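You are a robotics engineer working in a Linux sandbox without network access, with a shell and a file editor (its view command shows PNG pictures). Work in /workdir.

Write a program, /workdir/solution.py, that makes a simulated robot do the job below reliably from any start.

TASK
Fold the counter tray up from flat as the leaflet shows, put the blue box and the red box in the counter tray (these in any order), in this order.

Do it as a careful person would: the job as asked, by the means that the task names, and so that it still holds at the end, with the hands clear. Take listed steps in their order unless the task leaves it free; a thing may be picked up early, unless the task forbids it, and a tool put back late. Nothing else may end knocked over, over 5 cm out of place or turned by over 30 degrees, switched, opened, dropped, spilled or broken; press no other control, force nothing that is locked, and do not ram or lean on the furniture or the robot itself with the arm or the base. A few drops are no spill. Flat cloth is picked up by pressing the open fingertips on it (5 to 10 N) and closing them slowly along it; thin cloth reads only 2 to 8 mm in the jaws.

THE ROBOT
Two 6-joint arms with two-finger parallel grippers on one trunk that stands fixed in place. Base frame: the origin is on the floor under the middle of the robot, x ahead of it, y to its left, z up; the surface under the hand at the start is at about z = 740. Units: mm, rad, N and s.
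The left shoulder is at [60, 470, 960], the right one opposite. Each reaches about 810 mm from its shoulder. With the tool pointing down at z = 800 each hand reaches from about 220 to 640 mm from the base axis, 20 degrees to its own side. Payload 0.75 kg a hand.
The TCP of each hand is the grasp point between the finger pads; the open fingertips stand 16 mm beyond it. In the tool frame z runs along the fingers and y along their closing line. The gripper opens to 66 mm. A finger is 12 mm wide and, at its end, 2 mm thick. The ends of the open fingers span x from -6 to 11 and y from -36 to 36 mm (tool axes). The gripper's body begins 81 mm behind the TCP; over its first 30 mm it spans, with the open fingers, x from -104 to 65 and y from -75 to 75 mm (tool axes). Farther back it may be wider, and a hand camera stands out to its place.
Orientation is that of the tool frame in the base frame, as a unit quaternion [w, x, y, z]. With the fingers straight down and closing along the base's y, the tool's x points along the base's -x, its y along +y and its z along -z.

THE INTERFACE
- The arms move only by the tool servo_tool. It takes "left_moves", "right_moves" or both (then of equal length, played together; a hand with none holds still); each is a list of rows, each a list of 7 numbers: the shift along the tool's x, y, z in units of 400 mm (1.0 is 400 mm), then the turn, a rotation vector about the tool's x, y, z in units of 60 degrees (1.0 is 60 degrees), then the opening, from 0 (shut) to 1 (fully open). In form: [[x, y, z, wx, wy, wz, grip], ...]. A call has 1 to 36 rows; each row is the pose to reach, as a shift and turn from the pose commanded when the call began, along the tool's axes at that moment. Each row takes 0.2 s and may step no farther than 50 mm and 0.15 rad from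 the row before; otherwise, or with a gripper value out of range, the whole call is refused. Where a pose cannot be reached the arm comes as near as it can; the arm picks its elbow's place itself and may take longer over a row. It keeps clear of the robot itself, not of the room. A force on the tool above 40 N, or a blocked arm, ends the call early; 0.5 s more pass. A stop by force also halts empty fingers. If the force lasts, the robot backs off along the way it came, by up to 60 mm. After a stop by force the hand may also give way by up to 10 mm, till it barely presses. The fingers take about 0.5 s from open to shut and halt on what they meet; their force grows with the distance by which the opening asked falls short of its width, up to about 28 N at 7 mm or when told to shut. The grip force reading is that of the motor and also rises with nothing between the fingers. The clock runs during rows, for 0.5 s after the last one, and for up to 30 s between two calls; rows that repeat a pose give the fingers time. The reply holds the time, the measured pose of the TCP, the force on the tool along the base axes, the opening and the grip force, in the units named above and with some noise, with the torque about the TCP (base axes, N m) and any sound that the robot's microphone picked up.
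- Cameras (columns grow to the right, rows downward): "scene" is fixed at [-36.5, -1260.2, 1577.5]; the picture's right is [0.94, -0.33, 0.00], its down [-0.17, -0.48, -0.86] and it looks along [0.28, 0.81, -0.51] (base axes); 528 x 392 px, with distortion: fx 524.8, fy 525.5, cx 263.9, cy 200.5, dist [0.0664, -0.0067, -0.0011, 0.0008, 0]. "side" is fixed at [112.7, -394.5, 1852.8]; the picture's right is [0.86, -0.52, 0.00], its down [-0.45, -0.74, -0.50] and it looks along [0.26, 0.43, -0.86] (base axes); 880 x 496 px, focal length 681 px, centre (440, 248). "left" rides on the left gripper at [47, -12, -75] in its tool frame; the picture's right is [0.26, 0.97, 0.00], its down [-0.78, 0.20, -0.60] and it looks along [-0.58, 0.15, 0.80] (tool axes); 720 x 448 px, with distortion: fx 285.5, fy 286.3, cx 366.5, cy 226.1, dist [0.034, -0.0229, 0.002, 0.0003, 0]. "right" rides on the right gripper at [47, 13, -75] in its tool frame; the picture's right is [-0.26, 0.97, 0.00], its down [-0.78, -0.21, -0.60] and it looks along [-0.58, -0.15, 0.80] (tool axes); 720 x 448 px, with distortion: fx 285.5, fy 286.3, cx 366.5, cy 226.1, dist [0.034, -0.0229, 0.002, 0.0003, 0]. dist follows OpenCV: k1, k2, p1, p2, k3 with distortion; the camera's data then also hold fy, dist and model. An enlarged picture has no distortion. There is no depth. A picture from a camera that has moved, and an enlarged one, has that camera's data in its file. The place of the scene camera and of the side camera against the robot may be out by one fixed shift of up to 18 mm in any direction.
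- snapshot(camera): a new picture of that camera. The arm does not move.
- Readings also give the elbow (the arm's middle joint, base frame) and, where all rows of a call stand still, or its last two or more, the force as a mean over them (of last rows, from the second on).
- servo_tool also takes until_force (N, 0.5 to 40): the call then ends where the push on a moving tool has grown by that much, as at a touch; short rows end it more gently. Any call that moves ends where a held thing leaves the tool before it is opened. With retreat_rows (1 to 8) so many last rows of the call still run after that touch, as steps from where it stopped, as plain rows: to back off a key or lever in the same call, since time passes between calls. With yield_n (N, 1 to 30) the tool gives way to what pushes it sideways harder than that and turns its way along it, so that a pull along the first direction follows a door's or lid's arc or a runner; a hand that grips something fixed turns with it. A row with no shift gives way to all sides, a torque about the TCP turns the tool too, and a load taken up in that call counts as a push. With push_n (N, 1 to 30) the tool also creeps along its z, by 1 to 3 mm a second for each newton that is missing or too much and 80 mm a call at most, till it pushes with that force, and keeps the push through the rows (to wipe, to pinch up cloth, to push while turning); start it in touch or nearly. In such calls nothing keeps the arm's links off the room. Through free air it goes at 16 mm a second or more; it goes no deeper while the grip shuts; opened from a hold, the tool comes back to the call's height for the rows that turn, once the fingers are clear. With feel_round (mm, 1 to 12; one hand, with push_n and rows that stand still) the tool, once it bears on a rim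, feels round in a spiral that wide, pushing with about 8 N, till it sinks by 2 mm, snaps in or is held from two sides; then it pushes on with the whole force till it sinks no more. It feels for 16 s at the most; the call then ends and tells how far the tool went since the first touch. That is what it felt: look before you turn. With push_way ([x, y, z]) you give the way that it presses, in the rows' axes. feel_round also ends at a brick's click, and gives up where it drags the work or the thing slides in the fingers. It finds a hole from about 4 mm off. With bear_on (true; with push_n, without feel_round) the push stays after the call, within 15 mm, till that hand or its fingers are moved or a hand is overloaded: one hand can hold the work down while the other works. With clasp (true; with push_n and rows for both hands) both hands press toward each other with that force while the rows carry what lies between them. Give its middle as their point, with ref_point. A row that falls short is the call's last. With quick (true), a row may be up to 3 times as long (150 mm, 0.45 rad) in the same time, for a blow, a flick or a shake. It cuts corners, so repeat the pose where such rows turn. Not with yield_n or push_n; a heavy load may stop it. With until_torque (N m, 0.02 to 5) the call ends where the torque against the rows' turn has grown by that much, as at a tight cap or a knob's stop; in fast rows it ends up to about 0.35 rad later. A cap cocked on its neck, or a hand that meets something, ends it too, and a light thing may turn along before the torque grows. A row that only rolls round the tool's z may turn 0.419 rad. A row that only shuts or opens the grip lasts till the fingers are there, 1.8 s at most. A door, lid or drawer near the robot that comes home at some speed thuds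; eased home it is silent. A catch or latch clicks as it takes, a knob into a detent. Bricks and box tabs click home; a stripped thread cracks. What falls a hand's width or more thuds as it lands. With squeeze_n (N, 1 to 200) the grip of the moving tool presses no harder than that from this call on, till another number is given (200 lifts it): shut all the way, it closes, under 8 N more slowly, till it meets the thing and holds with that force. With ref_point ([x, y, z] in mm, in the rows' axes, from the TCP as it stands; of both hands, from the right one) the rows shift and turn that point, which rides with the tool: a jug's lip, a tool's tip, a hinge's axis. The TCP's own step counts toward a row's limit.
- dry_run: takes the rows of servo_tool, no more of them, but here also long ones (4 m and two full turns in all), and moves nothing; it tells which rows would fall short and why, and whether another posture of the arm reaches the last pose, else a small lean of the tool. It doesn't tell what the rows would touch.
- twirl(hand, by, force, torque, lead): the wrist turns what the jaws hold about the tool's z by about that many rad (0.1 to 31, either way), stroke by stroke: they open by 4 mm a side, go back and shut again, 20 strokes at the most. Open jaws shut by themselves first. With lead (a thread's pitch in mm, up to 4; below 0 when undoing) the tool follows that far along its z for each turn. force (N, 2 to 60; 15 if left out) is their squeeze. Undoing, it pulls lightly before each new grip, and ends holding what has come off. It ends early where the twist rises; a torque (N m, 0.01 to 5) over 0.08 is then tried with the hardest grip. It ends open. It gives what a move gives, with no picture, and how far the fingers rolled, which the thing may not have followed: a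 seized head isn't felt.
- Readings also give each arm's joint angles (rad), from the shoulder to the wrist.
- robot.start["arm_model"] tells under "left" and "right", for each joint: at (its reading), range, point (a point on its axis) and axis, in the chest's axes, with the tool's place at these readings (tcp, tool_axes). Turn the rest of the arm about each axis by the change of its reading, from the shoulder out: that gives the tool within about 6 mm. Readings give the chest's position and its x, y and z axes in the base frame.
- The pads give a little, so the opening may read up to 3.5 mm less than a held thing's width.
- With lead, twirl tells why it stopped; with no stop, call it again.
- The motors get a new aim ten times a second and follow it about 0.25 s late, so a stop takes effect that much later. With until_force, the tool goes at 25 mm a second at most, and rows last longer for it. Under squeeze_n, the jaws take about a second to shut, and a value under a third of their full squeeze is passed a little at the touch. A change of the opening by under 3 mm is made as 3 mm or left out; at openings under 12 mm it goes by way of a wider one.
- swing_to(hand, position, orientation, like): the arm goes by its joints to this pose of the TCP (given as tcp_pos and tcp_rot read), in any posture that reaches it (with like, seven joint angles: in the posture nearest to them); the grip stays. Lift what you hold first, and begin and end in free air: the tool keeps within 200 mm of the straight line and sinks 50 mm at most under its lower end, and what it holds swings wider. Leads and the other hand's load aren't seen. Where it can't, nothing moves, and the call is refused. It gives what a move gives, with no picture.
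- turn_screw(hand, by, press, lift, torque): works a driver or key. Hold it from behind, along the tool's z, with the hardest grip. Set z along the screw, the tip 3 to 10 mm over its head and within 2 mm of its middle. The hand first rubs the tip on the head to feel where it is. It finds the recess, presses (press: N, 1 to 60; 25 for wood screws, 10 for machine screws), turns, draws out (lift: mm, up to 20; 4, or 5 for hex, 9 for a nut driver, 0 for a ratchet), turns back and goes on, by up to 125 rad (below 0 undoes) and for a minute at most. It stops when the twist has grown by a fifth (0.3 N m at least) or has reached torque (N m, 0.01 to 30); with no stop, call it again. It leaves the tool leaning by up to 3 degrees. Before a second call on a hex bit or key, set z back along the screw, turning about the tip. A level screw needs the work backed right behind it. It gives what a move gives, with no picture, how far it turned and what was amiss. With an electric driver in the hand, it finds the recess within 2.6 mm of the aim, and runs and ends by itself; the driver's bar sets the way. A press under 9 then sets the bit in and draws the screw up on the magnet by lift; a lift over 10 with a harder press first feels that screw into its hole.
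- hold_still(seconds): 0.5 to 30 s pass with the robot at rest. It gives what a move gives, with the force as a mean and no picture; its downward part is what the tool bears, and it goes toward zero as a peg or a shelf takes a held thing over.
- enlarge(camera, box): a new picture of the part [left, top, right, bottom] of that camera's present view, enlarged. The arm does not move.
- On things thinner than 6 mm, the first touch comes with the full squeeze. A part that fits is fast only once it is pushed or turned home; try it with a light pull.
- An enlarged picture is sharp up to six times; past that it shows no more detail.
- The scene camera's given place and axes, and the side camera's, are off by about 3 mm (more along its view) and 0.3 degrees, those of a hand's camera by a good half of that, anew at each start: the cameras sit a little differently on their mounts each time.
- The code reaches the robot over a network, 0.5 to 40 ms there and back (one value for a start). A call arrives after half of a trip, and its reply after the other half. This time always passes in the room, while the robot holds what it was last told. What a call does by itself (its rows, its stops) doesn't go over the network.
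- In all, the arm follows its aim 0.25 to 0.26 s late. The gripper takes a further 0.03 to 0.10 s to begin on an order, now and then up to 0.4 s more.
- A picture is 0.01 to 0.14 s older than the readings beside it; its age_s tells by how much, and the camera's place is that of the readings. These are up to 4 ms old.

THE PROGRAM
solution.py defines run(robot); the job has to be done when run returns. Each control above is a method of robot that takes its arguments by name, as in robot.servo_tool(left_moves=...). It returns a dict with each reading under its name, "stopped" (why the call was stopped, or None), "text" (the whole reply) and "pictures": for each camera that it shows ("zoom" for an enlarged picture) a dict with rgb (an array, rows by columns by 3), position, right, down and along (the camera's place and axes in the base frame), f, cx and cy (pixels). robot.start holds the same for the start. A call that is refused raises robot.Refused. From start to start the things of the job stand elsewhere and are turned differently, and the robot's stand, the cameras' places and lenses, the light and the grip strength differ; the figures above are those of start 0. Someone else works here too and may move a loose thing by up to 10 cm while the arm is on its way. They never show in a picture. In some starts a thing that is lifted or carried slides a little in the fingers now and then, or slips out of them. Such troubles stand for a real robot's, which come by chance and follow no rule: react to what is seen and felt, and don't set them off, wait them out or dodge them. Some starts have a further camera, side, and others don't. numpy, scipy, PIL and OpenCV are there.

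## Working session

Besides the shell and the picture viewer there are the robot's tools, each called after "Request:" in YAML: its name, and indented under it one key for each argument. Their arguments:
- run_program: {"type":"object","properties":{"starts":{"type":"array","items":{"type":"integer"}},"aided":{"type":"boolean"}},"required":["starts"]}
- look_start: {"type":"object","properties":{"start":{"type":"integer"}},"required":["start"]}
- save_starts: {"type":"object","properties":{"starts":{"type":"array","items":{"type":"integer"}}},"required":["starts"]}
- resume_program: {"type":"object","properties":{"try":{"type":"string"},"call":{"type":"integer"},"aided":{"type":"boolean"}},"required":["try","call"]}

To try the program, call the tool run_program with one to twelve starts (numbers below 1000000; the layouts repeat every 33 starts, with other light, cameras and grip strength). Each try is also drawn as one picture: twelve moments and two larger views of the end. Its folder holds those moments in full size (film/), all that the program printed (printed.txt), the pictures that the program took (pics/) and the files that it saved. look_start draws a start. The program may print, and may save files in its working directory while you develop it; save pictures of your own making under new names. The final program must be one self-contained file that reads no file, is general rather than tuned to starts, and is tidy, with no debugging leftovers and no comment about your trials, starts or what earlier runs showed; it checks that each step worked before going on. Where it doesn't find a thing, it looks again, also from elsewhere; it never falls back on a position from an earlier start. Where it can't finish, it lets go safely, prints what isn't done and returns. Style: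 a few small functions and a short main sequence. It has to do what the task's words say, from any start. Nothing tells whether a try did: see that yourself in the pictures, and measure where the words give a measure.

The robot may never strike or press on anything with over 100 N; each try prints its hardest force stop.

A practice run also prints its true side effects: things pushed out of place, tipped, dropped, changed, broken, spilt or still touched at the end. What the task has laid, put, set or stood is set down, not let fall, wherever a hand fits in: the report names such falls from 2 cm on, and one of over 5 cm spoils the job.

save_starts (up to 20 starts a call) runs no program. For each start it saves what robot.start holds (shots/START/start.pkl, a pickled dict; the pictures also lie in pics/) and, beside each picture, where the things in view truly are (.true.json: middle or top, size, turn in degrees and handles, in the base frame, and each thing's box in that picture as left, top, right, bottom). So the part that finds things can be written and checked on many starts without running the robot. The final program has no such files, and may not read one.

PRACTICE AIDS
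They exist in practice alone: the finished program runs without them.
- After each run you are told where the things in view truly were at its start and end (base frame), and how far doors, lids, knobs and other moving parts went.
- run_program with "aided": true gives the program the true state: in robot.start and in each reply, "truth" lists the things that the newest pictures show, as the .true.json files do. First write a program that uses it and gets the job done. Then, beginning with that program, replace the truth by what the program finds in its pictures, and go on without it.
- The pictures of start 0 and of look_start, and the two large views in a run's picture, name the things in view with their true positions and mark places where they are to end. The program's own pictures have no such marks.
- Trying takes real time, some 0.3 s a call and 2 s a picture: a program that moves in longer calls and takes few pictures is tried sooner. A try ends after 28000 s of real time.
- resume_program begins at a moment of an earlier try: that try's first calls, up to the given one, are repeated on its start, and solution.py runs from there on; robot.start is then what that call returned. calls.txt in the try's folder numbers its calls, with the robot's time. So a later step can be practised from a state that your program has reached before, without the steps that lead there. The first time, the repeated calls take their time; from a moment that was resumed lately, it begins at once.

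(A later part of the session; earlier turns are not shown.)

Request:
run_program:
  starts: [15]
  aided: true

```text
start 15: the program ran to its end; ended at 223 s after 137 calls; force stops 0; side effects: none; picture: runs/048_start15/film.png
truly, at the start (base frame, mm): counter tray middle [395.0, 1.0, 741.0], turned 25.0 degrees; blue box middle [288.0, 273.0, 761.0], turned -26.0 degrees; counter tray inside top [394.0, 4.0, 743.0], turned 25.0 degrees; red box middle [391.0, -230.0, 761.0], turned 1.0 degrees; counter tray left front ear middle [330.0, -132.0, 741.0], turned to 0.0 degrees (shut 90.0, open 0.0); counter tray back wall middle [356.0, 85.0, 741.0], turned to 0.0 degrees (shut 90.0, open 0.0); counter tray left outer wall middle [287.0, -51.0, 741.0], turned to 0.0 degrees (shut 90.0, open 0.0); counter tray left wall top middle [258.0, -65.0, 741.0], turned to 0.0 degrees (shut 90.0, open 0.0); counter tray left inner wall middle [229.0, -78.0, 741.0], turned to 0.0 degrees (shut 90.0, open 0.0); counter tray front wall middle [435.0, -84.0, 741.0], turned to 0.0 degrees (shut 90.0, open 0.0); counter tray right back ear middle [461.0, 133.0, 741.0], turned to 0.0 degrees (shut 90.0, open 0.0); counter tray left back ear middle [251.0, 34.0, 741.0], turned to 0.0 degrees (shut 90.0, open 0.0); counter tray right outer wall middle [504.0, 52.0, 741.0], turned to 0.0 degrees (shut 90.0, open 0.0); counter tray right wall top middle [533.0, 66.0, 741.0], turned to 0.0 degrees (shut 90.0, open 0.0); counter tray right front ear middle [540.0, -33.0, 741.0], turned to 0.0 degrees (shut 90.0, open 0.0); counter tray right inner wall middle [562.0, 79.0, 741.0], turned to 0.0 degrees (shut 90.0, open 0.0)
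truly, at the end (base frame, mm): counter tray middle [407.0, -1.0, 741.0], turned 32.0 degrees; blue box middle [344.0, 447.0, 761.0], turned -4.0 degrees; counter tray inside top [405.0, 2.0, 743.0], turned 32.0 degrees; red box middle [549.0, -253.0, 761.0], turned 25.0 degrees; counter tray back wall middle [358.0, 78.0, 742.0], turned to 0.0 degrees (shut 90.0, open 0.0); counter tray front wall middle [456.0, -80.0, 742.0], turned to 0.0 degrees (shut 90.0, open 0.0); counter tray left outer wall middle [305.0, -64.0, 742.0], turned to 0.0 degrees (shut 90.0, open 0.0); counter tray right outer wall middle [509.0, 62.0, 742.0], turned to 0.0 degrees (shut 90.0, open 0.0); counter tray left back ear middle [260.0, 16.0, 742.0], turned to 0.0 degrees (shut 90.0, open 0.0); counter tray right back ear middle [457.0, 138.0, 742.0], turned to 0.0 degrees (shut 90.0, open 0.0); counter tray left front ear middle [357.0, -140.0, 742.0], turned to 0.0 degrees (shut 90.0, open 0.0); counter tray left wall top middle [277.0, -81.0, 742.0], turned to -0.0 degrees (shut 90.0, open 0.0); counter tray right front ear middle [554.0, -18.0, 742.0], turned to 0.0 degrees (shut 90.0, open 0.0); counter tray right wall top middle [536.0, 79.0, 742.0], turned to -0.0 degrees (shut 90.0, open 0.0); counter tray left inner wall middle [250.0, -98.0, 742.0], turned to -0.0 degrees (shut 90.0, open 0.0); counter tray right inner wall middle [563.0, 96.0, 742.0], turned to -0.0 degrees (shut 90.0, open 0.0)
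truly, parts that move: counter tray left front ear turns from 90 (shut) to 0 (open) degrees: 0 at the start, 0 to 0 on the way, 0 at the end; counter tray back wall turns from 90 (shut) to 0 (open) degrees: 0 at the start, 0 to 0 on the way, 0 at the end; counter tray left outer wall turns from 90 (shut) to 0 (open) degrees: 0 at the start, 0 to 0 on the way, 0 at the end; counter tray left wall top turns from 90 (shut) to 0 (open) degrees: 0 at the start, 0 to 0 on the way, -0 at the end; counter tray left inner wall turns from 90 (shut) to 0 (open) degrees: 0 at the start, 0 to 0 on the way, -0 at the end; counter tray front wall turns from 90 (shut) to 0 (open) degrees: 0 at the start, 0 to 0 on the way, 0 at the end; counter tray right back ear turns from 90 (shut) to 0 (open) degrees: 0 at the start, 0 to 0 on the way, 0 at the end; counter tray left back ear turns from 90 (shut) to 0 (open) degrees: 0 at the start, 0 to 0 on the way, 0 at the end
43 w51.6 err -1,1,0 F 0,1,-10 N0 F0 L[0,0|0,0,0] R[0,0|0,0,0] @4,1,1 -65 t0
carried r 321,31,45 / 270,32,45 w51.6 err 0,1,2 F 0,-11,-2 N0 F0 L[0,0|0,0,0] R[0,0|0,0,0] @4,1,1 -65 t0
down r 320,30,23 / 268,31,23 w51.6 err -1,0,-2 F -1,-5,4 N0 F0 L[0,0|0,0,0] R[0,0|0,0,0] @4,1,1 -65 t0
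box m0.004
#35 red  red -4,6,0
#38 m0.004  -3.1 2.7 -0.1
slid l 1,-26,2 / -24,24,3 w55.7 err -7,0,-1 F -10,0,13 N0 F0 L[0,0|0,0,0] R[0,0|0,0,0] @7,2,1 -64 t0
#44 m0.004  -3.1 2.3 -0.3
slid r 10,14,2 / -30,-25,3 w55.7 err -3,-4,-1 F 10,-14,20 N0 F0 L[0,0|0,0,0] R[0,0|0,0,0] @-5,6,1 -62 t0
#50 m0.005  -3.2 2.4 -0.8
slid l 5,-31,3 / -18,19,3 w54.5 err -4,-2,0 F -14,2,14 N0 F0 L[0,0|0,0,0] R[0,0|0,0,0] @4,2,1 -62 t0
#56 m0.006  -3.5 2.7 -0.7
slid l 4,-31,2 / -19,19,2 w55.4 err -5,-3,-1 F -2,2,12 N0 F0 L[0,0|0,0,0] R[0,0|0,0,0] @4,2,1 -62 t0
#62 m0.005  -3.3 2.4 -0.5
slid l 3,-30,2 / -20,21,3 w55.4 err -5,-1,-1 F -13,1,11 N0 F0 L[0,0|0,0,0] R[0,0|0,0,0] @5,1,1 -62 t0
#68 m0.004  -2.7 2.8 -0.5
slid l 1,-30,2 / -21,21,3 w55.4 err -6,-1,-1 F -8,2,12 N0 F0 L[0,0|0,0,0] R[0,0|0,0,0] @4,1,1 -62 t0
#74 m0.005  -2.8 2.8 -0.5
slid l 1,-28,3 / -21,23,3 w55.7 err -6,0,0 F -6,2,8 N0 F0 L[0,0|0,0,0] R[0,0|0,0,0] @4,1,1 -62 t0
the blank doesn't get to the work place
find tray [0.02, 0.02, 0.02]
cal lrlrlr [0.3 0.5 0.3 0.4 0.2 0.3]
find blue [0.02, 0.02, 0.01]
find red [0.1, 0.1, 0.1]
#88 found  -4.8 4.0 0.0 blue -4,1,1 red -5,4,-1
#91 m0.005  -5.1 3.2 -0.2
slid l 4,-19,3 / -18,32,4 w55.7 err -5,5,0 F -16,-3,19 N0 F0 L[0,0|0,0,0] R[0,0|0,0,0] @12,6,1 -60 t0
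#97 m0.004  -4.4 2.8 -0.5
slid r 13,14,2 / -31,-22,2 w57.1 err -2,-3,-1 F 10,-16,19 N0 F0 L[0,0|0,0,0] R[0,0|0,0,0] @-1,5,1 -59 t0
#103 m0.005  -4.6 2.6 -0.1
slid l 0,-29,3 / -19,23,3 w55.4 err -6,-1,0 F -11,2,11 N0 F0 L[0,0|0,0,0] R[0,0|0,0,0] @5,2,1 -59 t0
#109 m0.005  -4.5 3.5 0.0
slid l -1,-29,3 / -20,23,3 w55.4 err -7,0,0 F -6,1,13 N0 F0 L[0,0|0,0,0] R[0,0|0,0,0] @5,2,1 -58 t0
#115 m0.003  -4.5 3.3 -0.8
slid l -1,-27,3 / -19,25,3 w55.4 err -6,1,0 F 2,2,15 N0 F0 L[0,0|0,0,0] R[0,0|0,0,0] @5,2,1 -58 t0
#121 m0.004  -4.0 3.8 -0.7
slid l -2,-29,3 / -20,24,3 w55.7 err -7,0,0 F -2,2,12 N0 F0 L[0,0|0,0,0] R[0,0|0,0,0] @5,1,1 -58 t0
#127 m0.004  -4.3 3.2 -0.7
slid l -1,-27,3 / -19,25,3 w55.4 err -6,1,0 F 2,3,13 N0 F0 L[0,0|0,0,0] R[0,0|0,0,0] @5,2,1 -58 t0
#133 m0.004  -4.4 3.3 -0.7
slid l -3,-27,3 / -21,25,4 w55.4 err -7,1,0 F -3,3,13 N0 F0 L[0,0|0,0,0] R[0,0|0,0,0] @5,2,1 -58 t0
the blank doesn't get to the work place
NOT DONE lay out the blank
```

```bash
cd /workdir && ls && cat mk.sh rs.sh last.sh && cat src/a_arm.py
```

```text
__pycache__
an1.py
an10.py
an11.py
an12.py
an13.py
an14.py
an15.py
an16.py
an2.py
an3.py
an4.py
an5.py
an6.py
an7.py
an8.py
an9.py
b_see_old.py
c_fold_old.py
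c_fold_v2.py
c_fold_v3.py
cal.pkl
e1.py
e10.py
e11.py
e12.py
e13.py
e14.py
e15.py
e16.py
e17.py
e18.py
e19.py
e2.py
e3.py
e4.py
e5.py
e6.py
e7.py
e8.py
e9.py
fake.py
kin.py
last.sh
lg.py
lg2.py
lib0.py
lib1.py
log.pkl
mk.sh
mont.py
off.py
ov.py
pics
pnp.py
rs.sh
runs
shots
solution.py
src
start0
summ.py
v
vis0.py
#!/bin/bash
# mk.sh experiment.py START : build solution.py for an experiment and dry-check it
cat src/a_arm.py src/b_see.py src/[c-w]_*.py src/dbg.py $1 > solution.py 2>/dev/null; python3 -m py_compile solution.py; python3 -m pyflakes solution.py 2>&1 | head
#!/bin/bash
# rs.sh experiment.py RUN CALL [OFFSET]: build solution.py for a resume, with the rig's state at that call (exp calls restore(G))
cat src/a_arm.py src/b_see.py src/[c-w]_*.py src/dbg.py $1 > solution.py
python3 - >> solution.py <<E
import pickle,base64,glob
l=pickle.load(open(glob.glob('runs/$2*')[0]+'/log.pkl','rb'))[$3-1-${4:-0}]
print();print('STATE=%r'%base64.b64encode(pickle.dumps(l[2:6])))
E
python3 -m py_compile solution.py
#!/bin/bash
# montage of the pictures that the newest run took: last.sh cols width [pattern]
d=$(ls -dt runs/* | head -1); python3 mont.py v/a.png ${1:-4} ${2:-480} $(ls $d/pics/*${3}*.png | grep -v /000_); echo $d
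"""Folds a roll-end counter tray up from its flat blank and puts two boxes in it.

Units are mm, N and degrees; joints are in rad. The tray frame has its origin on the table under
the middle of the tray's floor, X across the tray (away from the robot), Y along it (to the left).
"""
import re
from collections import namedtuple
from contextlib import suppress
from itertools import product

import cv2
import numpy as np
from scipy.ndimage import map_coordinates
from scipy.optimize import least_squares
from scipy.spatial.transform import Rotation

X, Y, Z = np.eye(3)
SIDE = {"left": 1, "right": -1}
OTHER = {"left": "right", "right": "left"}
TABLE = 740.0
OPEN = 66.0


class Failed(Exception):
    """A step could not be finished."""


# ---------------------------------------------------------------- geometry

def vec(*parts):
    return np.array(parts, float)


def unit(v):
    return v / np.linalg.norm(v, axis=-1, keepdims=True)


def from_rotvec(v):
    return cv2.Rodrigues(np.asarray(v, float))[0]


def to_rotvec(R):
    return Rotation.from_matrix(R).as_rotvec()


def turn(axis, degrees):
    return from_rotvec(axis * np.radians(degrees))


class Frame(namedtuple("Frame", "p R")):
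    """A rigid placement."""

    def __matmul__(self, other):
        return Frame(self.point(other.p), self.R @ other.R)

    def point(self, points):
        return self.p + np.asarray(points, float) @ self.R.T

    def inverse(self):
        return Frame(-self.p @ self.R, self.R.T)

    def nudged(self, shift, rotvec):
        return self @ Frame(shift, from_rotvec(rotvec))

    def toward(self, other, part):
        way = self.inverse() @ other
        return self.nudged(way.p * part, to_rotvec(way.R) * part)

    def steps_to(self, other, mm, rad):
        way = self.inverse() @ other
        return int(np.ceil(max(1, np.linalg.norm(way.p) / mm, np.linalg.norm(to_rotvec(way.R)) / rad)))


def on_table(x, y, yaw):
    return Frame(vec(x, y, TABLE), turn(Z, yaw))


def place_of(thing):
    return on_table(thing["x"], thing["y"], thing["yaw"])


BASE = on_table(0, 0, 0)
STILL = Frame(np.zeros(3), np.eye(3))


# ---------------------------------------------------------------- arms

class Pose(namedtuple("Pose", "p R width push", defaults=(OPEN, np.zeros(3)))):
    """The middle between the fingertips, the tool's axes, the opening and the force to push with."""

    def plus(self, shift):
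        return self._replace(p=self.p + shift)

    def pushing(self, force):
        return self._replace(push=force)

    def opened(self, width):
        return self._replace(width=width)

    def swung(self, R, about):
        return self._replace(p=about + R @ (self.p - about), R=R @ self.R)


def facing(heading, dip, roll=0):
    """The axes of a tool that points to this heading, so far below the level."""
    return turn(Z, heading) @ turn(Y, 90 + dip) @ turn(Z, roll)


def fingertip(at, R, side, width=OPEN):
    """The pose that puts at a point the lowest corner of the fingertip on that side of the hand."""
    return Pose(at - R[:, 1] * np.sign(R[:, 1] @ side) * width / 2 + R[:, 0] * np.clip(50 * R[2, 0], -5, 5), R, width)


def pressing(pose):
    """Poses that press down firmly and then ease off; the joints' friction keeps up the force."""
    return [pose.pushing(-force * Z) for force in (0, 6, 13, 13, 13, 9)]


TIPS = Frame(vec(1, 0, 16), np.eye(3))
UPPER_ARM, FOREARM, HAND = 305.85, 300.0, 199.7
JOINT_ZERO = vec(0, 0.19595, -0.19595, 0, -0.0008, 0)
STIFFNESS = vec(160, 220, 380, 50, 110, 22) * 1000
LAG = np.array([[0, 0, 3, 0], [11, -24, 6, 14], [2, -5, 6, 4], [0, -3, 3, 2], [0, -3, 5, 0], [0, 0, 3, 0]]) / 1000
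LAG_DOUBT = np.array([[1, 0, 1, 0], [4, 4, 4, 4], [3, 3, 3, 3], [3, 5, 2, 3], [3, 5, 2, 3], [2, 0, 1, 0]]) / 1000


class Arm:
    """One arm's kinematics, its calibration, and the lag of its soft joints behind their command."""

    def __init__(self, hand, reading):
        self.hand = hand
        self.shoulder = vec(60, 470 * SIDE[hand], 960)
        self.signs = np.where([1, 0, 0, 1, 0, 1], -SIDE[hand], 1)
        self.errors = np.zeros((3, 6))
        self.lag, self.doubt = LAG.copy(), np.diag(np.r_[LAG_DOUBT.ravel(), np.zeros(6)] ** 2)
        self.read(reading)
        self.reset_command(10)
        self.drop_plan()

    def reset_command(self, doubt):
        """Takes the arm's present pose for its command, give or take so many mm."""
        self.command = self.tcp(self.q)
        self.doubt[24:, 24:] += np.diag(np.repeat([doubt, doubt / 300], 3) ** 2)

    def drop_plan(self):
        self.goal, self.opening = self.q, min(OPEN, self.width)
        self.way, self.trim, self.push = np.zeros(6), np.zeros(6), np.zeros(3)

    def read(self, reading):
        self.q = np.delete(reading[self.hand + "_joint angles"], 2) + JOINT_ZERO
        self.force = np.array(reading[self.hand + "_ft_force"])
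        self.width = reading[self.hand + "_gripper_width"]

    def chain(self, q):
        """The joints' places and axes, and the TCP."""
        p, R, places, axes = self.shoulder, np.eye(3), [], []
        for angle, axis, link in zip(q, self.signs[:, None] * [Z, Y, Y, Z, Y, Z], (0, UPPER_ARM, FOREARM, 0, 0, HAND)):
            places.append(p)
            axes.append(R @ axis)
            R = R @ from_rotvec(axis * angle)
            p = p + R[:, 2] * link
        return np.array(places), np.array(axes), Frame(p, R)

    def tcp(self, q):
        return self.chain(q)[2]

    def displaced(self, shift, tilt):
        """A shift, and a turn about the shoulder."""
        R = from_rotvec(tilt)
        return Frame(self.shoulder + shift - R @ self.shoulder, R)

    def true_tcp(self, q, errors):
        """The TCP, given the errors of the joints' zeros, the arm's base and the camera's mount."""
        return self.displaced(*errors[1].reshape(2, 3)) @ self.tcp(q + errors[0])

    def tips(self, q):
        return self.true_tcp(q, self.errors) @ TIPS

    def joints(self, tips, near):
        """The joint readings that put the fingertips at a place, or None if it is out of reach."""
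        p, R = self.displaced(*self.errors[1].reshape(2, 3)).inverse() @ tips @ TIPS.inverse()
        wrist = p - R[:, 2] * HAND - self.shoulder
        bend = (wrist @ wrist - UPPER_ARM ** 2 - FOREARM ** 2) / (2 * UPPER_ARM * FOREARM)
        if abs(bend) > 0.98:
            return None
        waist, elbow = np.arctan2(wrist[1], wrist[0]), np.arccos(bend)
        lift = np.arctan2(np.hypot(*wrist[:2]), wrist[2]) - np.arctan2(np.sin(elbow), UPPER_ARM / FOREARM + bend)
        M = (from_rotvec(Z * waist) @ from_rotvec(Y * (lift + elbow))).T @ R
        both = [self.signs * vec(waist, lift, elbow, np.arctan2(s * M[1, 2], s * M[0, 2]), s * np.arccos(min(M[2, 2], 1)),
                                 np.arctan2(s * M[2, 1], -s * M[2, 0])) - self.errors[0] for s in (1, -1)]
        return min(both, key=lambda q: np.abs(q - near).sum())

    def reach(self, tips):
        q = self.joints(tips, self.goal)
        if q is None:
            raise Failed(f"the {self.hand} hand can't reach {tips.p.round()}")
        return q

    def can_reach(self, tips):
        q = self.joints(tips, vec(0, 0.7, 1.3, 0, 1.1, 0))
        return q is not None and 0.45 < q[2] < 2.55 and abs(q[5]) < 2.7

    def lagging(self):
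        return np.linalg.norm(self.tips(self.q).p - self.tips(self.goal).p)

    def torques(self, q, force):
        places, axes, tcp = self.chain(q)
        return np.cross(axes, tcp.point(TIPS.p) - places) @ force

    def lag_terms(self, q):
        """Per joint, what its lag depends on: the weight that it bears and the way that it last moved."""
        places, axes, tcp = self.chain(q)
        load = np.cross(axes, tcp.point([0, 0, -110]) - places) @ -Z / 500
        return np.column_stack([np.ones(6), load, self.way, self.way * np.abs(load)])

    def command_for(self, q):
        """The TCP command that brings the joints to q and leaves them pushing with self.push."""
        self.way = np.clip(self.way + (q - self.goal) / 0.002, -1, 1)
        self.goal = q
        lag = (self.lag * self.lag_terms(q)).sum(1)
        return self.tcp(q + lag + self.trim + self.torques(q, self.push) / STIFFNESS)

    def learn(self):
        """A Kalman update of the lag and of the command, from where a move through free air has ended."""
        places, axes, tcp = self.chain(self.q)
        moves = np.r_[np.cross(axes, tcp.p - places).T, axes.T * 150]
        by_lag = (moves[:, :, None] * self.lag_terms(self.q)).reshape(6, 24)
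        by_command = np.diag(np.repeat([1.0, 150], 3))
        by_command[:3, 3:] = np.cross(np.eye(3), tcp.p - self.shoulder).T
        H = np.c_[by_lag, -by_command]
        miss = np.r_[self.command.p - tcp.p, 150 * to_rotvec(self.command.R @ tcp.R.T)] - by_lag @ self.lag.ravel()
        stuck = moves * (np.abs(self.way) < 1) * LAG[:, 2:].sum(1)
        weight = np.linalg.inv(H @ self.doubt @ H.T + stuck @ stuck.T + 0.6 * np.eye(6))
        if miss @ weight @ miss > 60:
            return
        gain = self.doubt @ H.T @ weight
        self.doubt -= gain @ H @ self.doubt
        lag, shift, tilt = np.split(gain @ miss, [24, 27])
        self.lag += lag.reshape(6, 4)
        self.command = self.displaced(shift, tilt) @ self.command


class Rig:
    """Both arms, moved by poses in the tray frame unless another is given, and what is known of the tray and the boxes."""

    def __init__(self, robot):
        self.robot = robot
        self.arms = {hand: Arm(hand, robot.start) for hand in SIDE}
        self.tray = dict.fromkeys(["x", "y", "yaw", *CREASES], 0.0)
        self.boxes = {}
        self.work_place = self.held = None
        self.clicks = 0

    @property
    def frame(self):
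        return place_of(self.tray)

    def tips(self, hand):
        arm = self.arms[hand]
        return self.frame.inverse() @ arm.tips(arm.q)

    def plan(self, hand, poses, step, frame):
        arm, rows = self.arms[hand], []
        for pose in poses:
            start, opening, push = arm.tips(arm.goal), arm.opening, arm.push
            end = frame @ pose
            count = max(start.steps_to(end, step, min(0.12, step / 200)),
                        int(np.abs(arm.reach(end) - arm.goal).max() * 200 / step))
            for part in np.linspace(0, 1, count + 1)[1:]:
                q = arm.reach(start.toward(end, part))
                arm.opening = opening + (pose.width - opening) * part
                arm.push = push + (frame.R @ pose.push - push) * part
                rows.append((arm.command_for(q), arm.opening))
        return rows

    def move(self, paths, step=25, wait=0, frame=None, **options):
        """Takes each hand through its poses, by about step mm a row."""
        rows = {hand: self.plan(hand, poses, step, frame or self.frame) for hand, poses in paths.items()}
        count = max(map(len, rows.values())) + wait
        return self.send([{hand: r[min(i, len(r) - 1)] for hand, r in rows.items()} for i in range(count)], **options)

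    def travel(self, paths, step=35, frame=None):
        """A move that ends in free air."""
        for hand in paths:
            self.arms[hand].trim = np.zeros(6)
        self.move(paths, step, 1, frame)
        for hand in paths:
            self.arms[hand].learn()

    def send(self, rows, **options):
        """Plays rows of {hand: (command, opening)}, on past stops for card that left the fingers. Returns what was told."""
        told = ""
        while rows:
            rows = self.subdivided(rows)
            count = min(36, len(rows))
            reply = self.servo(rows[:count], options)
            told += reply["text"]
            stop = reply["stopped"] or "".join(re.findall(".* out of reach.*", reply["text"]))
            if stop:
                aims = {hand: (arm.command, arm.opening) for hand, arm in self.arms.items()}
                for arm in self.arms.values():
                    arm.reset_command(2 if reply["stopped"] else 20)
                row = re.search(r"row (\d+).*left the tool", stop)
                if not row or told.count("left the tool") > 5:
                    for arm in self.arms.values():
                        arm.drop_plan()
                    raise Failed(stop)
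                count = int(row[1]) - 1
                rows = [{**aims, **rest} for rest in rows]
            rows = rows[count:]
        return told

    def subdivided(self, rows):
        last, fine = {hand: arm.command for hand, arm in self.arms.items()}, []
        for row in rows:
            count = max(last[hand].steps_to(end, 48, 0.145) for hand, (end, _) in row.items())
            fine += [{hand: (last[hand].toward(end, (i + 1) / count), width) for hand, (end, width) in row.items()}
                     for i in range(count)]
            last = {hand: end for hand, (end, _) in row.items()}
        return fine

    def servo(self, rows, options):
        moves = {}
        for hand in rows[0]:
            arm = self.arms[hand]
            ways = [(arm.command.inverse() @ row[hand][0], row[hand][1]) for row in rows]
            moves[hand + "_moves"] = [np.r_[way.p / 400, np.degrees(to_rotvec(way.R)) / 60, np.clip(width / OPEN, 0, 1)].tolist()
                                      for way, width in ways]
            arm.command = rows[-1][hand][0]
        reply = self.robot.servo_tool(**moves, **options)
        self.clicks += reply["text"].count("click")
        for arm in self.arms.values():
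            arm.read(reply)
        return reply

    def settle(self, hand, within=1.0, tries=3):
        """Takes out what is left of the lag."""
        arm = self.arms[hand]
        for _ in range(tries):
            if arm.lagging() < within:
                return
            miss = arm.goal - arm.q
            miss[np.abs(miss) < 0.0012] = 0
            arm.trim = np.clip(arm.trim + miss * (miss * arm.way > 0.9 * np.abs(miss)), -0.015, 0.015)
            arm.way = np.where(miss, np.sign(miss), arm.way)
            self.send([{hand: (arm.command_for(arm.goal), arm.opening)}])

    def look(self, camera):
        picture = self.robot.snapshot(camera=camera)["pictures"][camera]
        return View(picture, self.arms.get(camera))
```

```bash
cd /workdir && cat src/c_fold.py
```

```text
# ---------------------------------------------------------------- looking

def aside(rig, hand):
    """Where an idle hand waits."""
    return Pose(*rig.frame.inverse() @ BASE @ Frame(vec(300, 300 * SIDE[hand], 260), facing(-30 * SIDE[hand], 90)))


def survey(rig):
    """Views of the whole table from both hands."""
    views = []
    for x, y, z, heading, dip in ((300, 250, 300, 0, 97), (330, 260, 300, -10, 70), (430, 270, 250, -80, 80)):
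        rig.travel({hand: [Pose(vec(x, y * side, z), facing(heading * side, dip))] for hand, side in SIDE.items()}, frame=BASE)
        views += [rig.look(hand) for hand in SIDE]
    return views


def find_all(rig):
    """Finds the flat blank and the boxes, and calibrates the arms roughly. Returns the views."""
    views = survey(rig)
    scene = rig.look("scene")
    rig.tray = find(views + [scene], "tray", [rig.tray])
    calibrate(rig, views)
    for colour in BOXES:
        rig.boxes[colour] = find(views + [scene], colour, LYING[:1])
    check(rig, 'found')  # DBG
    return views + [scene]


def calibrate_closely(rig):
    views = []
    for x, y, z, heading, dip, roll in ((-60, 230, 170, -70, 95, 0), (60, 200, 120, -115, 75, 0), (-20, 120, 150, -90, 55, -110),
                                        (-90, 150, 130, -40, 80, 0), (0, 200, 100, -90, 60, -40), (0, 170, 200, -80, 90, 0)):
        rig.travel({hand: [Pose(vec(x, y * side, z), facing(heading * side, dip, roll * side))] for hand, side in SIDE.items()})
        views += [rig.look(hand) for hand in SIDE]
    sightings = calibrate(rig, views)
    check(rig, 'calibrated')  # DBG
    if min(map(sightings.count, SIDE)) < 3:
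        raise Failed("the hand cameras see too little of the blank")


def locate(rig, hands=SIDE, guesses=({},)):
    """Looks where the tray now lies, and which of some guesses at the creases that were last moved is nearest."""
    over = on_table(np.clip(rig.tray["x"], 330, 420), np.clip(rig.tray["y"], -110, 110), 0)
    rig.travel({hand: [Pose(vec(0, 170 * SIDE[hand], 200), facing(-80 * SIDE[hand], 90))] for hand in hands}, frame=over)
    views = [rig.look(hand) for hand in hands]
    shapes = [{**rig.tray, **guess} for guess in guesses]
    spread = {"x": 10, "y": 10, "yaw": 4, **{crease: 3 for crease in CREASES if rig.tray[crease]}, **dict.fromkeys(guesses[0], 15)}
    tray = min((match(views, "tray", shape, spread) for shape in shapes), key=lambda tray: misfit(views, "tray", tray))
    if misfit(views, "tray", tray) > 0.06:
        print('lost', misfit(views, "tray", tray))  # DBG
        if len(hands) < 2:
            raise Failed("the tray isn't as it was expected")
        views += survey(rig)
        tray = match(views, "tray", find(views + [rig.look("scene")], "tray", shapes), spread)
    rig.tray = tray
    check(rig, 'm%.3f' % misfit(views, "tray", tray))  # DBG


def locate_box(rig, colour, hand):
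    """Looks for a box under a hand and, if it isn't there, all over the table."""
    views = [rig.look(hand)]
    box = match(views, colour, rig.boxes[colour], {"x": 30, "y": 30, "yaw": 30}, 600)
    print('box m%.3f' % misfit(views, colour, box))  # DBG
    if misfit(views, colour, box) > 0.2:
        box = find(views + survey(rig) + [rig.look("scene")], colour, LYING)
    rig.boxes[colour] = box
    check(rig, colour)  # DBG


# ---------------------------------------------------------------- boxes

def grasp_for(rig, box):
    """A hand, and its pose in the box's frame, that can grip a box by its long sides."""
    for dip, hand in product((90, 78, 65), sorted(SIDE, key=lambda hand: -SIDE[hand] * (box["y"] - 80))):
        inward = turn(Z, -30 * SIDE[hand]) @ X
        for heading in sorted((0, 180), key=lambda heading: -turn(Z, box["yaw"] + heading)[:, 0] @ inward):
            grasp = Pose((box["size"][2] - 17) * Z, facing(heading, dip))
            if rig.arms[hand].can_reach(place_of(box) @ grasp) and rig.arms[hand].can_reach(place_of(box) @ grasp.plus(110 * Z)):
                return hand, grasp
    raise Failed("the box is out of reach")


def pick(rig, colour):
    """Grips a box, once it is seen to lie right under the hand."""
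    for _ in range(4):
        hand, grasp = grasp_for(rig, rig.boxes[colour])
        expected = place_of(rig.boxes[colour])
        rig.travel({hand: [Pose(*rig.frame.inverse() @ expected @ grasp.plus(110 * Z))], OTHER[hand]: [aside(rig, OTHER[hand])]})
        locate_box(rig, colour, hand)
        if expected.steps_to(place_of(rig.boxes[colour]), 20, 0.3) == 1:
            break
    else:
        raise Failed(f"the {colour} box is never where it was last seen")
    frame, low = place_of(rig.boxes[colour]), grasp.plus(rig.boxes[colour]["z"] * Z)
    rig.travel({hand: [low.plus(40 * Z)]}, frame=frame)
    rig.move({hand: [low]}, 15, frame=frame)
    if rig.arms[hand].lagging() < 9:
        rig.move({hand: [low.opened(0)]}, wait=3, frame=frame, squeeze_n=14)
        show(rig, hand, 'grip %.1f' % rig.robot.last[hand + '_grip_force'])  # DBG
        if abs(rig.arms[hand].width - rig.boxes[colour]["size"][1]) < 6:
            rig.held = colour, hand, grasp.opened(0)
            return hand, grasp.opened(0)
    raise Failed(f"the fingers missed the {colour} box")


def carry(rig, colour, hand, grasp, goal, height):
    """Takes a gripped box to a height over a goal."""
    rig.move({hand: [grasp.plus(height * Z).pushing(3 * Z)]}, 16, frame=goal)
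    rig.settle(hand, 2)
    show(rig, hand, 'carried')  # DBG
    if abs(rig.arms[hand].width - rig.boxes[colour]["size"][1]) > 6:
        rig.held = None
        raise Failed(f"the {colour} box has slipped out of the fingers")


def set_down(rig, colour, hand, grasp, goal, floor):
    """Lowers a gripped box till it stands, and lets go of it."""
    box, down = rig.boxes[colour], grasp.plus(floor * Z)
    rig.move({hand: [down.pushing(3 * Z), down, down.pushing(-2 * Z)]}, 10, 1, goal)
    show(rig, hand, 'down')  # DBG
    if rig.arms[hand].lagging() > 20:
        raise Failed(f"something is in the way of the {colour} box")
    rig.held = None
    box.update(x=goal.p[0], y=goal.p[1], z=floor, yaw=np.degrees(to_rotvec(goal.R)[2]))
    rig.move({hand: [down.opened(box["size"][1] + 7).plus(z * Z) for z in (0, 0, 0, 10, 50)]}, 12, frame=goal, squeeze_n=200)
    rig.move({hand: [grasp.plus(130 * Z).opened(OPEN)]}, wait=1, frame=goal)
    locate_box(rig, colour, hand)


def either_way(goal, grasp):
    """A box's goal, turned half round if the hand holds the box that way."""
    return goal @ Frame(0 * Z, turn(Z, 180 * (grasp.R[1, 1] < 0)))


def in_tray(rig, colour):
    corners = rig.frame.inverse().point(box_solids(rig.boxes[colour])[0])
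    return (np.abs(corners[:, :2]) < (68, 89)).all()


def load(rig, colour):
    """Sets a box down in its half of the tray."""
    align(rig, 60, 0.5)
    hand, grasp = pick(rig, colour)
    carry(rig, colour, hand, grasp, place_of(rig.boxes[colour]), 80)
    for _ in range(2):
        locate(rig, [OTHER[hand]])
        goal = either_way(rig.frame.nudged(33 * BOXES[colour] * Y, 0 * Z), grasp)
        carry(rig, colour, hand, grasp, goal, 80)
    set_down(rig, colour, hand, grasp, goal, 3)
    locate(rig)
    if not in_tray(rig, colour):
        raise Failed(f"the {colour} box isn't in the tray")


# ---------------------------------------------------------------- making room

def work_place(views):
    """Where both hands can fold the tray, with its floor on the table and room behind it."""
    def room(x):
        return bare(views, vec(*product((x - 105, x - 95, x - 85, x + 180, x + 190), range(-250, 251, 20), [TABLE]))).sum()

    return on_table(max((386, 378, 394), key=room), 10, 0)


def clearance(points, start, goal):
    """How far points lie from the blank on its way to the goal, and from the hands as they fold it there."""
    zones = [(start.toward(goal, part), half) for part in np.linspace(0.1, 1, 10) for half in ((122, 147), (62, 214))]
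    zones += [(goal, (150, 150)), (goal.nudged(15 * X, 0 * Z), (60, 360))]
    return np.min([np.linalg.norm(np.maximum(np.abs(frame.inverse().point(points)[..., :2]) - half, 0), axis=-1)
                   for frame, half in zones], 0)


def park(rig, colour, views, goal):
    """Moves a box to a clear spot, if it is in the way."""
    box = place_of(rig.boxes[colour])
    if clearance(box.point(vec(*product((-0.5, 0, 0.5), repeat=3)) * BOX), rig.frame, goal).min() > 15:
        return False
    hand, grasp = pick(rig, colour)
    taken = ~bare(views, GRID) & (np.linalg.norm(GRID - box.p, axis=-1) > 75) & (clearance(GRID, rig.frame, rig.frame) > 10)
    room = 5 * cv2.distanceTransform(cv2.medianBlur(np.uint8(~taken), 3), cv2.DIST_L2, 3)
    reach = GRID - rig.arms[hand].shoulder
    usable = (clearance(GRID, rig.frame, goal) > 80) & (abs(np.hypot(reach[..., 0], reach[..., 1]) - 410) < 130)
    best = np.unravel_index((1000 * usable + np.minimum(room, 125) - 0.2 * np.linalg.norm(GRID - box.p, axis=-1)).argmax(), room.shape)
    print('park', colour, GRID[best], room[best]); cv2.imwrite('room_%s.png' % colour, room * (1 + usable))  # DBG
    spot = either_way(on_table(*GRID[best][:2], np.degrees(np.arctan2(*reach[best][1::-1]))), grasp)
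    for place in (place_of(rig.boxes[colour]), spot):
        carry(rig, colour, hand, grasp, place, 18)
    set_down(rig, colour, hand, grasp, spot, 0)
    return True


def slide(rig):
    """Slides the tray toward the work place under the fingertips of the nearer hand."""
    way = rig.frame.inverse() @ rig.work_place
    way = STILL.toward(way, 1 / STILL.steps_to(way, 1000, 0.9))
    hand = "left" if rig.tray["y"] > 0 else "right"
    x, y, _ = rig.frame.toward(rig.frame @ way, 0.5).inverse().point(rig.arms[hand].shoulder)
    touch = fingertip(3 * Z, facing(np.degrees(np.arctan2(-y, -x)), 76), X, 0)
    path = [Pose(*STILL.toward(way, part) @ touch, 56, 5 * unit(way.p) * (part > 0) - 14 * Z)
            for part in np.linspace(0, 1, STILL.steps_to(way, 8, 0.05) + 1)]
    first, last = path[0].pushing(0 * Z), path[-1].pushing(0 * Z)
    rig.travel({hand: [first.plus(90 * Z), first.plus(10 * Z)], OTHER[hand]: [aside(rig, OTHER[hand])]})
    rig.move({hand: [first] + path}, wait=1)
    show(rig, hand, 'slid')  # DBG
    rig.move({hand: [last.plus(z * Z) for z in (0, 15, 90)]})


def align(rig, mm=14, rad=0.15):
    """Looks at the tray and, if it has strayed, slides it back."""
    for _ in range(4):
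        locate(rig)
        if rig.frame.steps_to(rig.work_place, mm, rad) == 1:
            return
        slide(rig)
    raise Failed("the tray doesn't get back to the work place")


def make_room(rig):
    """Clears the boxes out of the way, slides the blank to the work place and calibrates the arms on it."""
    views = find_all(rig)
    rig.work_place = work_place(views)
    for _ in range(8):
        if not any([park(rig, colour, views, rig.work_place) for colour in BOXES]):
            locate(rig)
            if rig.frame.steps_to(rig.work_place, 8, 0.07) == 1:
                return calibrate_closely(rig)
            slide(rig)
    raise Failed("the blank doesn't get to the work place")


# ---------------------------------------------------------------- folding

def crease_long_wall(rig, side):
    """Bends a flat long wall up a little: one fingertip pins its crease, the other lifts its free edge."""
    hand, out, axis = "left", side * X, -side * Y
    astride = fingertip(125.3 * out + 70 * Y, turn(axis, -2.3) @ facing(-90, 82 + 5 * side), out)
    rig.travel({hand: [astride.plus(70 * Z)]})
    rig.travel({hand: [astride.plus(8 * Z)]})
    rig.move({hand: [astride, astride.pushing(-13 * Z - 3 * out)]}, wait=2)
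    pinch = Pose(np.r_[rig.tips(hand).p[:2], astride.p[2]], astride.R, 44, -17 * Z - 3 * out)

    def lifted(degrees):
        return pinch.swung(turn(axis, degrees), np.r_[pinch.p[:2], 3] - 31 * out)

    for angles, press, step, squeeze in ((np.r_[0, 0:4:0.5, 4:10:1.5], 1, 25, 8), (np.r_[10:39:2, 38, 38], 1, 8, 11),
                                         ((38, 32, 26, 19), 0.75, 5, 11)):
        rig.move({hand: [lifted(angle).pushing(press * pinch.push) for angle in angles]}, step, squeeze_n=squeeze)
        show(rig, hand, 'crease')  # DBG
        if rig.arms[hand].width < 50:
            break
    free = lifted(angles[-1]).opened(OPEN if rig.arms[hand].width >= 50 else 44)
    rig.move({hand: [free] + [free.pushing(0 * Z).plus(z * Z) for z in (0, 10, 60)]}, squeeze_n=200)
    locate(rig, guesses=[{("wall", side): 12}])


def raise_long_wall(rig, side, force):
    """Folds a creased long wall well past upright and holds it there, as it springs back a long way."""
    hand, holder, out, axis = "left", "right", side * X, -side * Y
    R = turn(axis, -10) @ facing(-90, 70 - 8 * side)

    def at(angle, effort=1):
        along = turn(axis, angle) @ out
        tip = 64 * out + vec(0, 55, 1.5) + 57 * along - 12 * turn(axis, max(angle, 70)) @ out
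        return fingertip(tip, R, out).pushing(effort * (0.035 * angle * np.cross(axis, along) - 3 * along))

    start = max(17, rig.tray["wall", side] - 10)
    hold = fingertip(vec(0, -65, 3) - 17 * out, facing(90, 55), out, 20)
    beside = at(start, 0).plus(12 * out)
    rig.travel({hand: [beside.plus(80 * Z)], holder: [hold.plus(90 * Z)]})
    rig.travel({hand: [beside], holder: [hold.plus(8 * Z)]})
    rig.move({holder: [hold, hold.pushing(-16 * Z)]})
    over = [at(start, 0)] + [at(angle) for angle in np.linspace(start, 135, 18)] + [at(141, 1.5), at(147, force)]
    rig.move({hand: over, holder: [hold.pushing(-16 * Z - pose.push * X) for pose in over]})
    show(rig, hand, 'over')  # DBG
    rig.robot.hold_still(seconds=30)
    rig.move({hand: [at(angle, (angle - 85) / 50) for angle in (125, 110, 95)] + [at(70, 0), at(70, 0).plus(50 * Z)]}, 10)
    rig.move({holder: [hold, hold.plus(90 * Z)]})
    locate(rig, guesses=[{("wall", side): angle, ("ear", side, 1): -3, ("ear", side, -1): -3} for angle in (86, 30)])


def fold_long_walls(rig):
    align(rig)
    for side, _ in product((-1, 1), range(5)):
        if rig.tray["wall", side] < 12:
            crease_long_wall(rig, side)
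    for (side, enough), force in product(((-1, 86), (1, 82)), (2.2, 3.2, 4.2)):
        if 8 < rig.tray["wall", side] < enough:
            raise_long_wall(rig, side, force)
    if min(rig.tray["wall", 1], rig.tray["wall", -1]) < 75:
        raise Failed("a long wall doesn't stay up")


def on_far_wall(hand, angle, width=0, height=36):
    lean = turn(Y, 90 - angle)
    return Pose(vec(64, 36 * SIDE[hand], 1.5) + lean @ (height * Z), lean @ facing(-90 * SIDE[hand], 57), width)


def grip_far_wall(rig, hand):
    """Grips the far long wall and presses the tray down by it."""
    angle = rig.tray["wall", 1]
    rig.travel({hand: [on_far_wall(hand, angle, 40, 106)]})
    rig.travel({hand: [on_far_wall(hand, angle, 40)]})
    rig.move({hand: [on_far_wall(hand, angle)] * 3 + pressing(on_far_wall(hand, angle))})
    if not 0.8 < rig.arms[hand].width < 6:
        raise Failed("the fingers missed the long wall")


def hold_upright(rig, hand):
    """Upright, the gripped wall backs the end wall, and its ear is low enough for the roll."""
    rig.move({hand: pressing(on_far_wall(hand, 91))}, 8)
    rig.tray["wall", 1] = 90


def fold_ear(rig, hand, side):
    """Swings an ear in, low down, and pinches it flat against its long wall, so that it springs back to square."""
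    out, end = side * X, SIDE[hand] * Y
    up, inward = (turn(Y, -side * (rig.tray["wall", side] + more)) @ out for more in (0, 90))

    def at(angle, finger, width, effort=1):
        along, ahead = (np.cos(a) * end + np.sin(a) * inward for a in np.radians([angle, angle + 90]))
        touch = 64 * out + 87.5 * end + 1.5 * Z + 12 * up + 41 * along - 1.5 * ahead
        R = turn(Y, 10 * side * (angle < 70)) @ facing(-90 * SIDE[hand], 62)
        width = width if finger > 0 else width - touch @ out
        middle = touch + 5 * R[:, 0] - R[:, 1] * np.sign(R[:, 1] @ out) * finger * width / 2
        return Pose(middle, R, width, effort * 0.02 * angle * ahead * (Y if finger < 0 else 1))

    beside = at(0, 1, 40).plus(18 * out)
    swing = [at(angle, 1, 25) for angle in (0, 20, 40, 60, 80, 100)] + [at(100, 1, 16), at(100, 1, 8), at(100, 1, 0), at(84, 1, 0)]
    pinch = [at(angle, -1, behind) for angle, behind in ((84, 76), (105, 74), (125, 70), (145, 68), (162, 68), (175, 67))]
    rig.travel({hand: [beside.plus(75 * Z)]})
    rig.travel({hand: [beside]})
    rig.move({hand: swing}, 7)
    rig.move({hand: pinch[:1]}, 2)
    rig.move({hand: pinch[1:] + [pinch[-1].opened(4)]}, 5, wait=2)
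    show(rig, hand, 'ear')  # DBG
    caught = 5 < rig.arms[hand].width < 14
    free = at(75, -1, 80, 0)
    rig.move({hand: [pose.pushing(0 * Z) for pose in pinch[::-1]] + [free, free.plus(70 * Z)]}, 8)
    if not caught:
        raise Failed("the fingers missed an ear")
    rig.tray["ear", side, SIDE[hand]] = 90
    locate(rig, [hand])


def under_end(end, angle, reach):
    """The lower fingertip under an end's flap, which stands at this angle, so far from its foot."""
    return fingertip(vec(25, 91 * end, 1.5) + reach * end * turn(X, end * angle) @ Y, turn(X, -52 * end) @ facing(0, 90), -Z)


def raise_end(rig, hand):
    """The holder lifts the tray so that the hand gets under the end's flap; the hand then breaks its top crease."""
    end, holder = SIDE[hand], OTHER[hand]
    grip = on_far_wall(holder, rig.tray["wall", 1])

    def around(outer, dip, width):
        return fingertip(vec(0, 91 * end, 3) + 50 * end * turn(X, end * outer) @ Y, turn(X, end * (dip - 90)) @ facing(0, 90), -end * Y, width)

    rig.travel({hand: [under_end(end, 2, 134).plus(80 * Z)]})
    rig.travel({hand: [under_end(end, 2, 134)]})
    rig.move({holder: [grip, grip.plus(28 * Z)]}, 8, wait=1)
    rig.move({hand: [under_end(end, 2, 104)]}, 10)
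    hold_upright(rig, holder)
    rig.move({hand: [under_end(end, angle, reach) for angle, reach in ((12, 104), (25, 100), (35, 85))]}, 10)
    rig.move({hand: [around(*row) for row in ((70, 40, 34), (45, 60, 26), (25, 85, 24), (8, 108, 20), (4, 118, 16))]}, 10, wait=2)
    show(rig, hand, 'broken')  # DBG
    rig.move({hand: [around(15, 90, 40), around(15, 90, 50).plus(80 * Z)]}, 15)
    locate(rig, [hand], [{("outer", end): outer, ("top", end): top} for outer, top in ((15, 40), (0, 0))])
    if rig.tray["outer", end] + rig.tray["top", end] < 35:
        raise Failed("the end's flap doesn't come up")


def astride_end(end, y, z, dip, width, press):
    """The outer fingertip at this place behind an end wall, the other one over or inside the wall."""
    R = turn(X, end * (dip - 90))
    return Pose(vec(0, y * end, z) - end * width / 2 * R @ Y, R @ facing(0, 90), width, -press * Z - end * Y)


RAISE = [(213, 22, 36, 30, 0), (168, 27, 36, 45, 0), (123, 32, 36, 48, 0), (108, 41, 36, 50, 0), (95, 44, 36, 50, 0)]
ROLL = [(93.5, 43, 55, 46, 1), (92.5, 37, 62, 36, 3), (92.5, 34, 75, 29, 5), (92.5, 28, 85, 25, 5)]
TUCK = [(92.5, 20, 93, 30, 3), (92.5, 10, 96, 34, 1), (92.5, 10, 96, 20, 0), (92.5, 12, 92, 15, 0)]
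ROCK = [(92.5, 14, 84, 14, 0), (92.5, 14, 84, 5, 1), (92.5, 14, 97, 5, 6), (92.5, 14, 97, 14, 3)]
LEAVE = [(102, 14, 90, 30, 0), (102, 90, 90, 30, 0)]


def roll_end(rig, hand):
    """Rolls the inner wall over the ears. Rocking the hand while it pinches the double wall draws the tabs into their slots."""
    def along(rows, step, wait=0):
        rig.move({hand: [astride_end(SIDE[hand], *row) for row in rows]}, step, wait)

    clicks, start = rig.clicks, astride_end(SIDE[hand], *RAISE[0]).pushing(0 * Z)
    rig.travel({hand: [start.plus(80 * Z), start]}, 25)
    along(RAISE + ROLL, 7)
    show(rig, hand, 'roll')  # DBG
    if rig.arms[hand].lagging() > 12:
        along((RAISE + ROLL)[:1:-1], 15)
        raise Failed("the inner wall doesn't go down")
    along(TUCK, 6)
    for _ in range(4):
        for row in ROCK:
            along([row], 6, 1)
        show(rig, hand, 'rock')  # DBG
        if rig.clicks > clicks:
            break
    along(LEAVE, 20)


def press_end(rig, hand):
    """Presses a rolled end wall's tabs home."""
    top = Pose(vec(0, 87 * SIDE[hand], 61), facing(-90 * SIDE[hand], 92), 40)
    rig.travel({hand: [top.plus(50 * Z), top.plus(10 * Z)]})
    rig.move({hand: [top.pushing(-force * Z) for force in (0, 8, 16, 22)]}, wait=3)
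    show(rig, hand, 'pressed')  # DBG
    rig.move({hand: [top, top.plus(50 * Z)]})


def locate_end(rig, end):
    """Looks whether an end is flat, creased, sprung open or rolled."""
    shapes = ((0, 0, 0), (15, 40, 0), (50, 45, 60), (90, 90, 90))
    locate(rig, guesses=[{("outer", end): outer, ("top", end): top, ("inner", end): inner} for outer, top, inner in shapes])


def fold_end(rig, hand):
    end, holder, clicks = SIDE[hand], OTHER[hand], rig.clicks
    if rig.tray["ear", 1, end] > 70:
        locate_end(rig, end)
    align(rig)
    grip_far_wall(rig, holder)
    locate(rig, [hand])
    for side in (1, -1):
        if rig.tray["ear", side, end] < 70:
            fold_ear(rig, hand, side)
    if rig.tray["outer", end] + rig.tray["top", end] < 35:
        raise_end(rig, hand)
    else:
        hold_upright(rig, holder)
    roll_end(rig, hand)
    rig.move({holder: [on_far_wall(holder, 90, 20, height) for height in (36, 36, 106)]})
    locate_end(rig, end)
    if rig.tray["outer", end] > 80:
        press_end(rig, hand)
    if rig.clicks == clicks:
        raise Failed("the tabs didn't click home")
    rig.tray.update({(crease, end): 90 for crease in ("outer", "top", "inner")})


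# ---------------------------------------------------------------- the job

def let_go(rig):
    """Puts a held box back, loosens both grips and lifts the hands clear."""
    with suppress(Failed):
        if rig.held:
            box = rig.boxes[rig.held[0]]
            carry(rig, *rig.held, rig.arms[rig.held[1]].tips(rig.arms[rig.held[1]].q) @ Frame(*rig.held[2][:2]).inverse(), 30)
            carry(rig, *rig.held, place_of(box), 80)
            set_down(rig, *rig.held, place_of(box), box["z"])
    for hand, _ in product(SIDE, range(3)):
        here = Pose(*rig.tips(hand), min(OPEN, rig.arms[hand].width + 12))
        if here.p[2] < 110 and not rig.held:
            with suppress(Failed):
                rig.move({hand: [here, here, here.plus((130 - here.p[2]) * Z)]}, 15, squeeze_n=200)


def attempt(rig, step, *args):
    for _ in range(TRIES):
        try:
            step(rig, *args)
            return True
        except Failed as trouble:
            print(trouble)
            let_go(rig)
    return False


STEPS = {"lay out the blank": (make_room,), "fold up the long walls": (fold_long_walls,),
         "fold the left end": (fold_end, "left"), "fold the right end": (fold_end, "right"),
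         "put in the blue box": (load, "blue"), "put in the red box": (load, "red")}
TRIES = 4


def run(robot):
    rig, to_do = Rig(robot), list(STEPS)
    rig = spy(robot)  # DBG
    while to_do and attempt(rig, *STEPS[to_do[0]]):
        to_do.pop(0)
    print("Not done: " + ", ".join(to_do) if to_do else "The tray is folded and both boxes are in it.")
```

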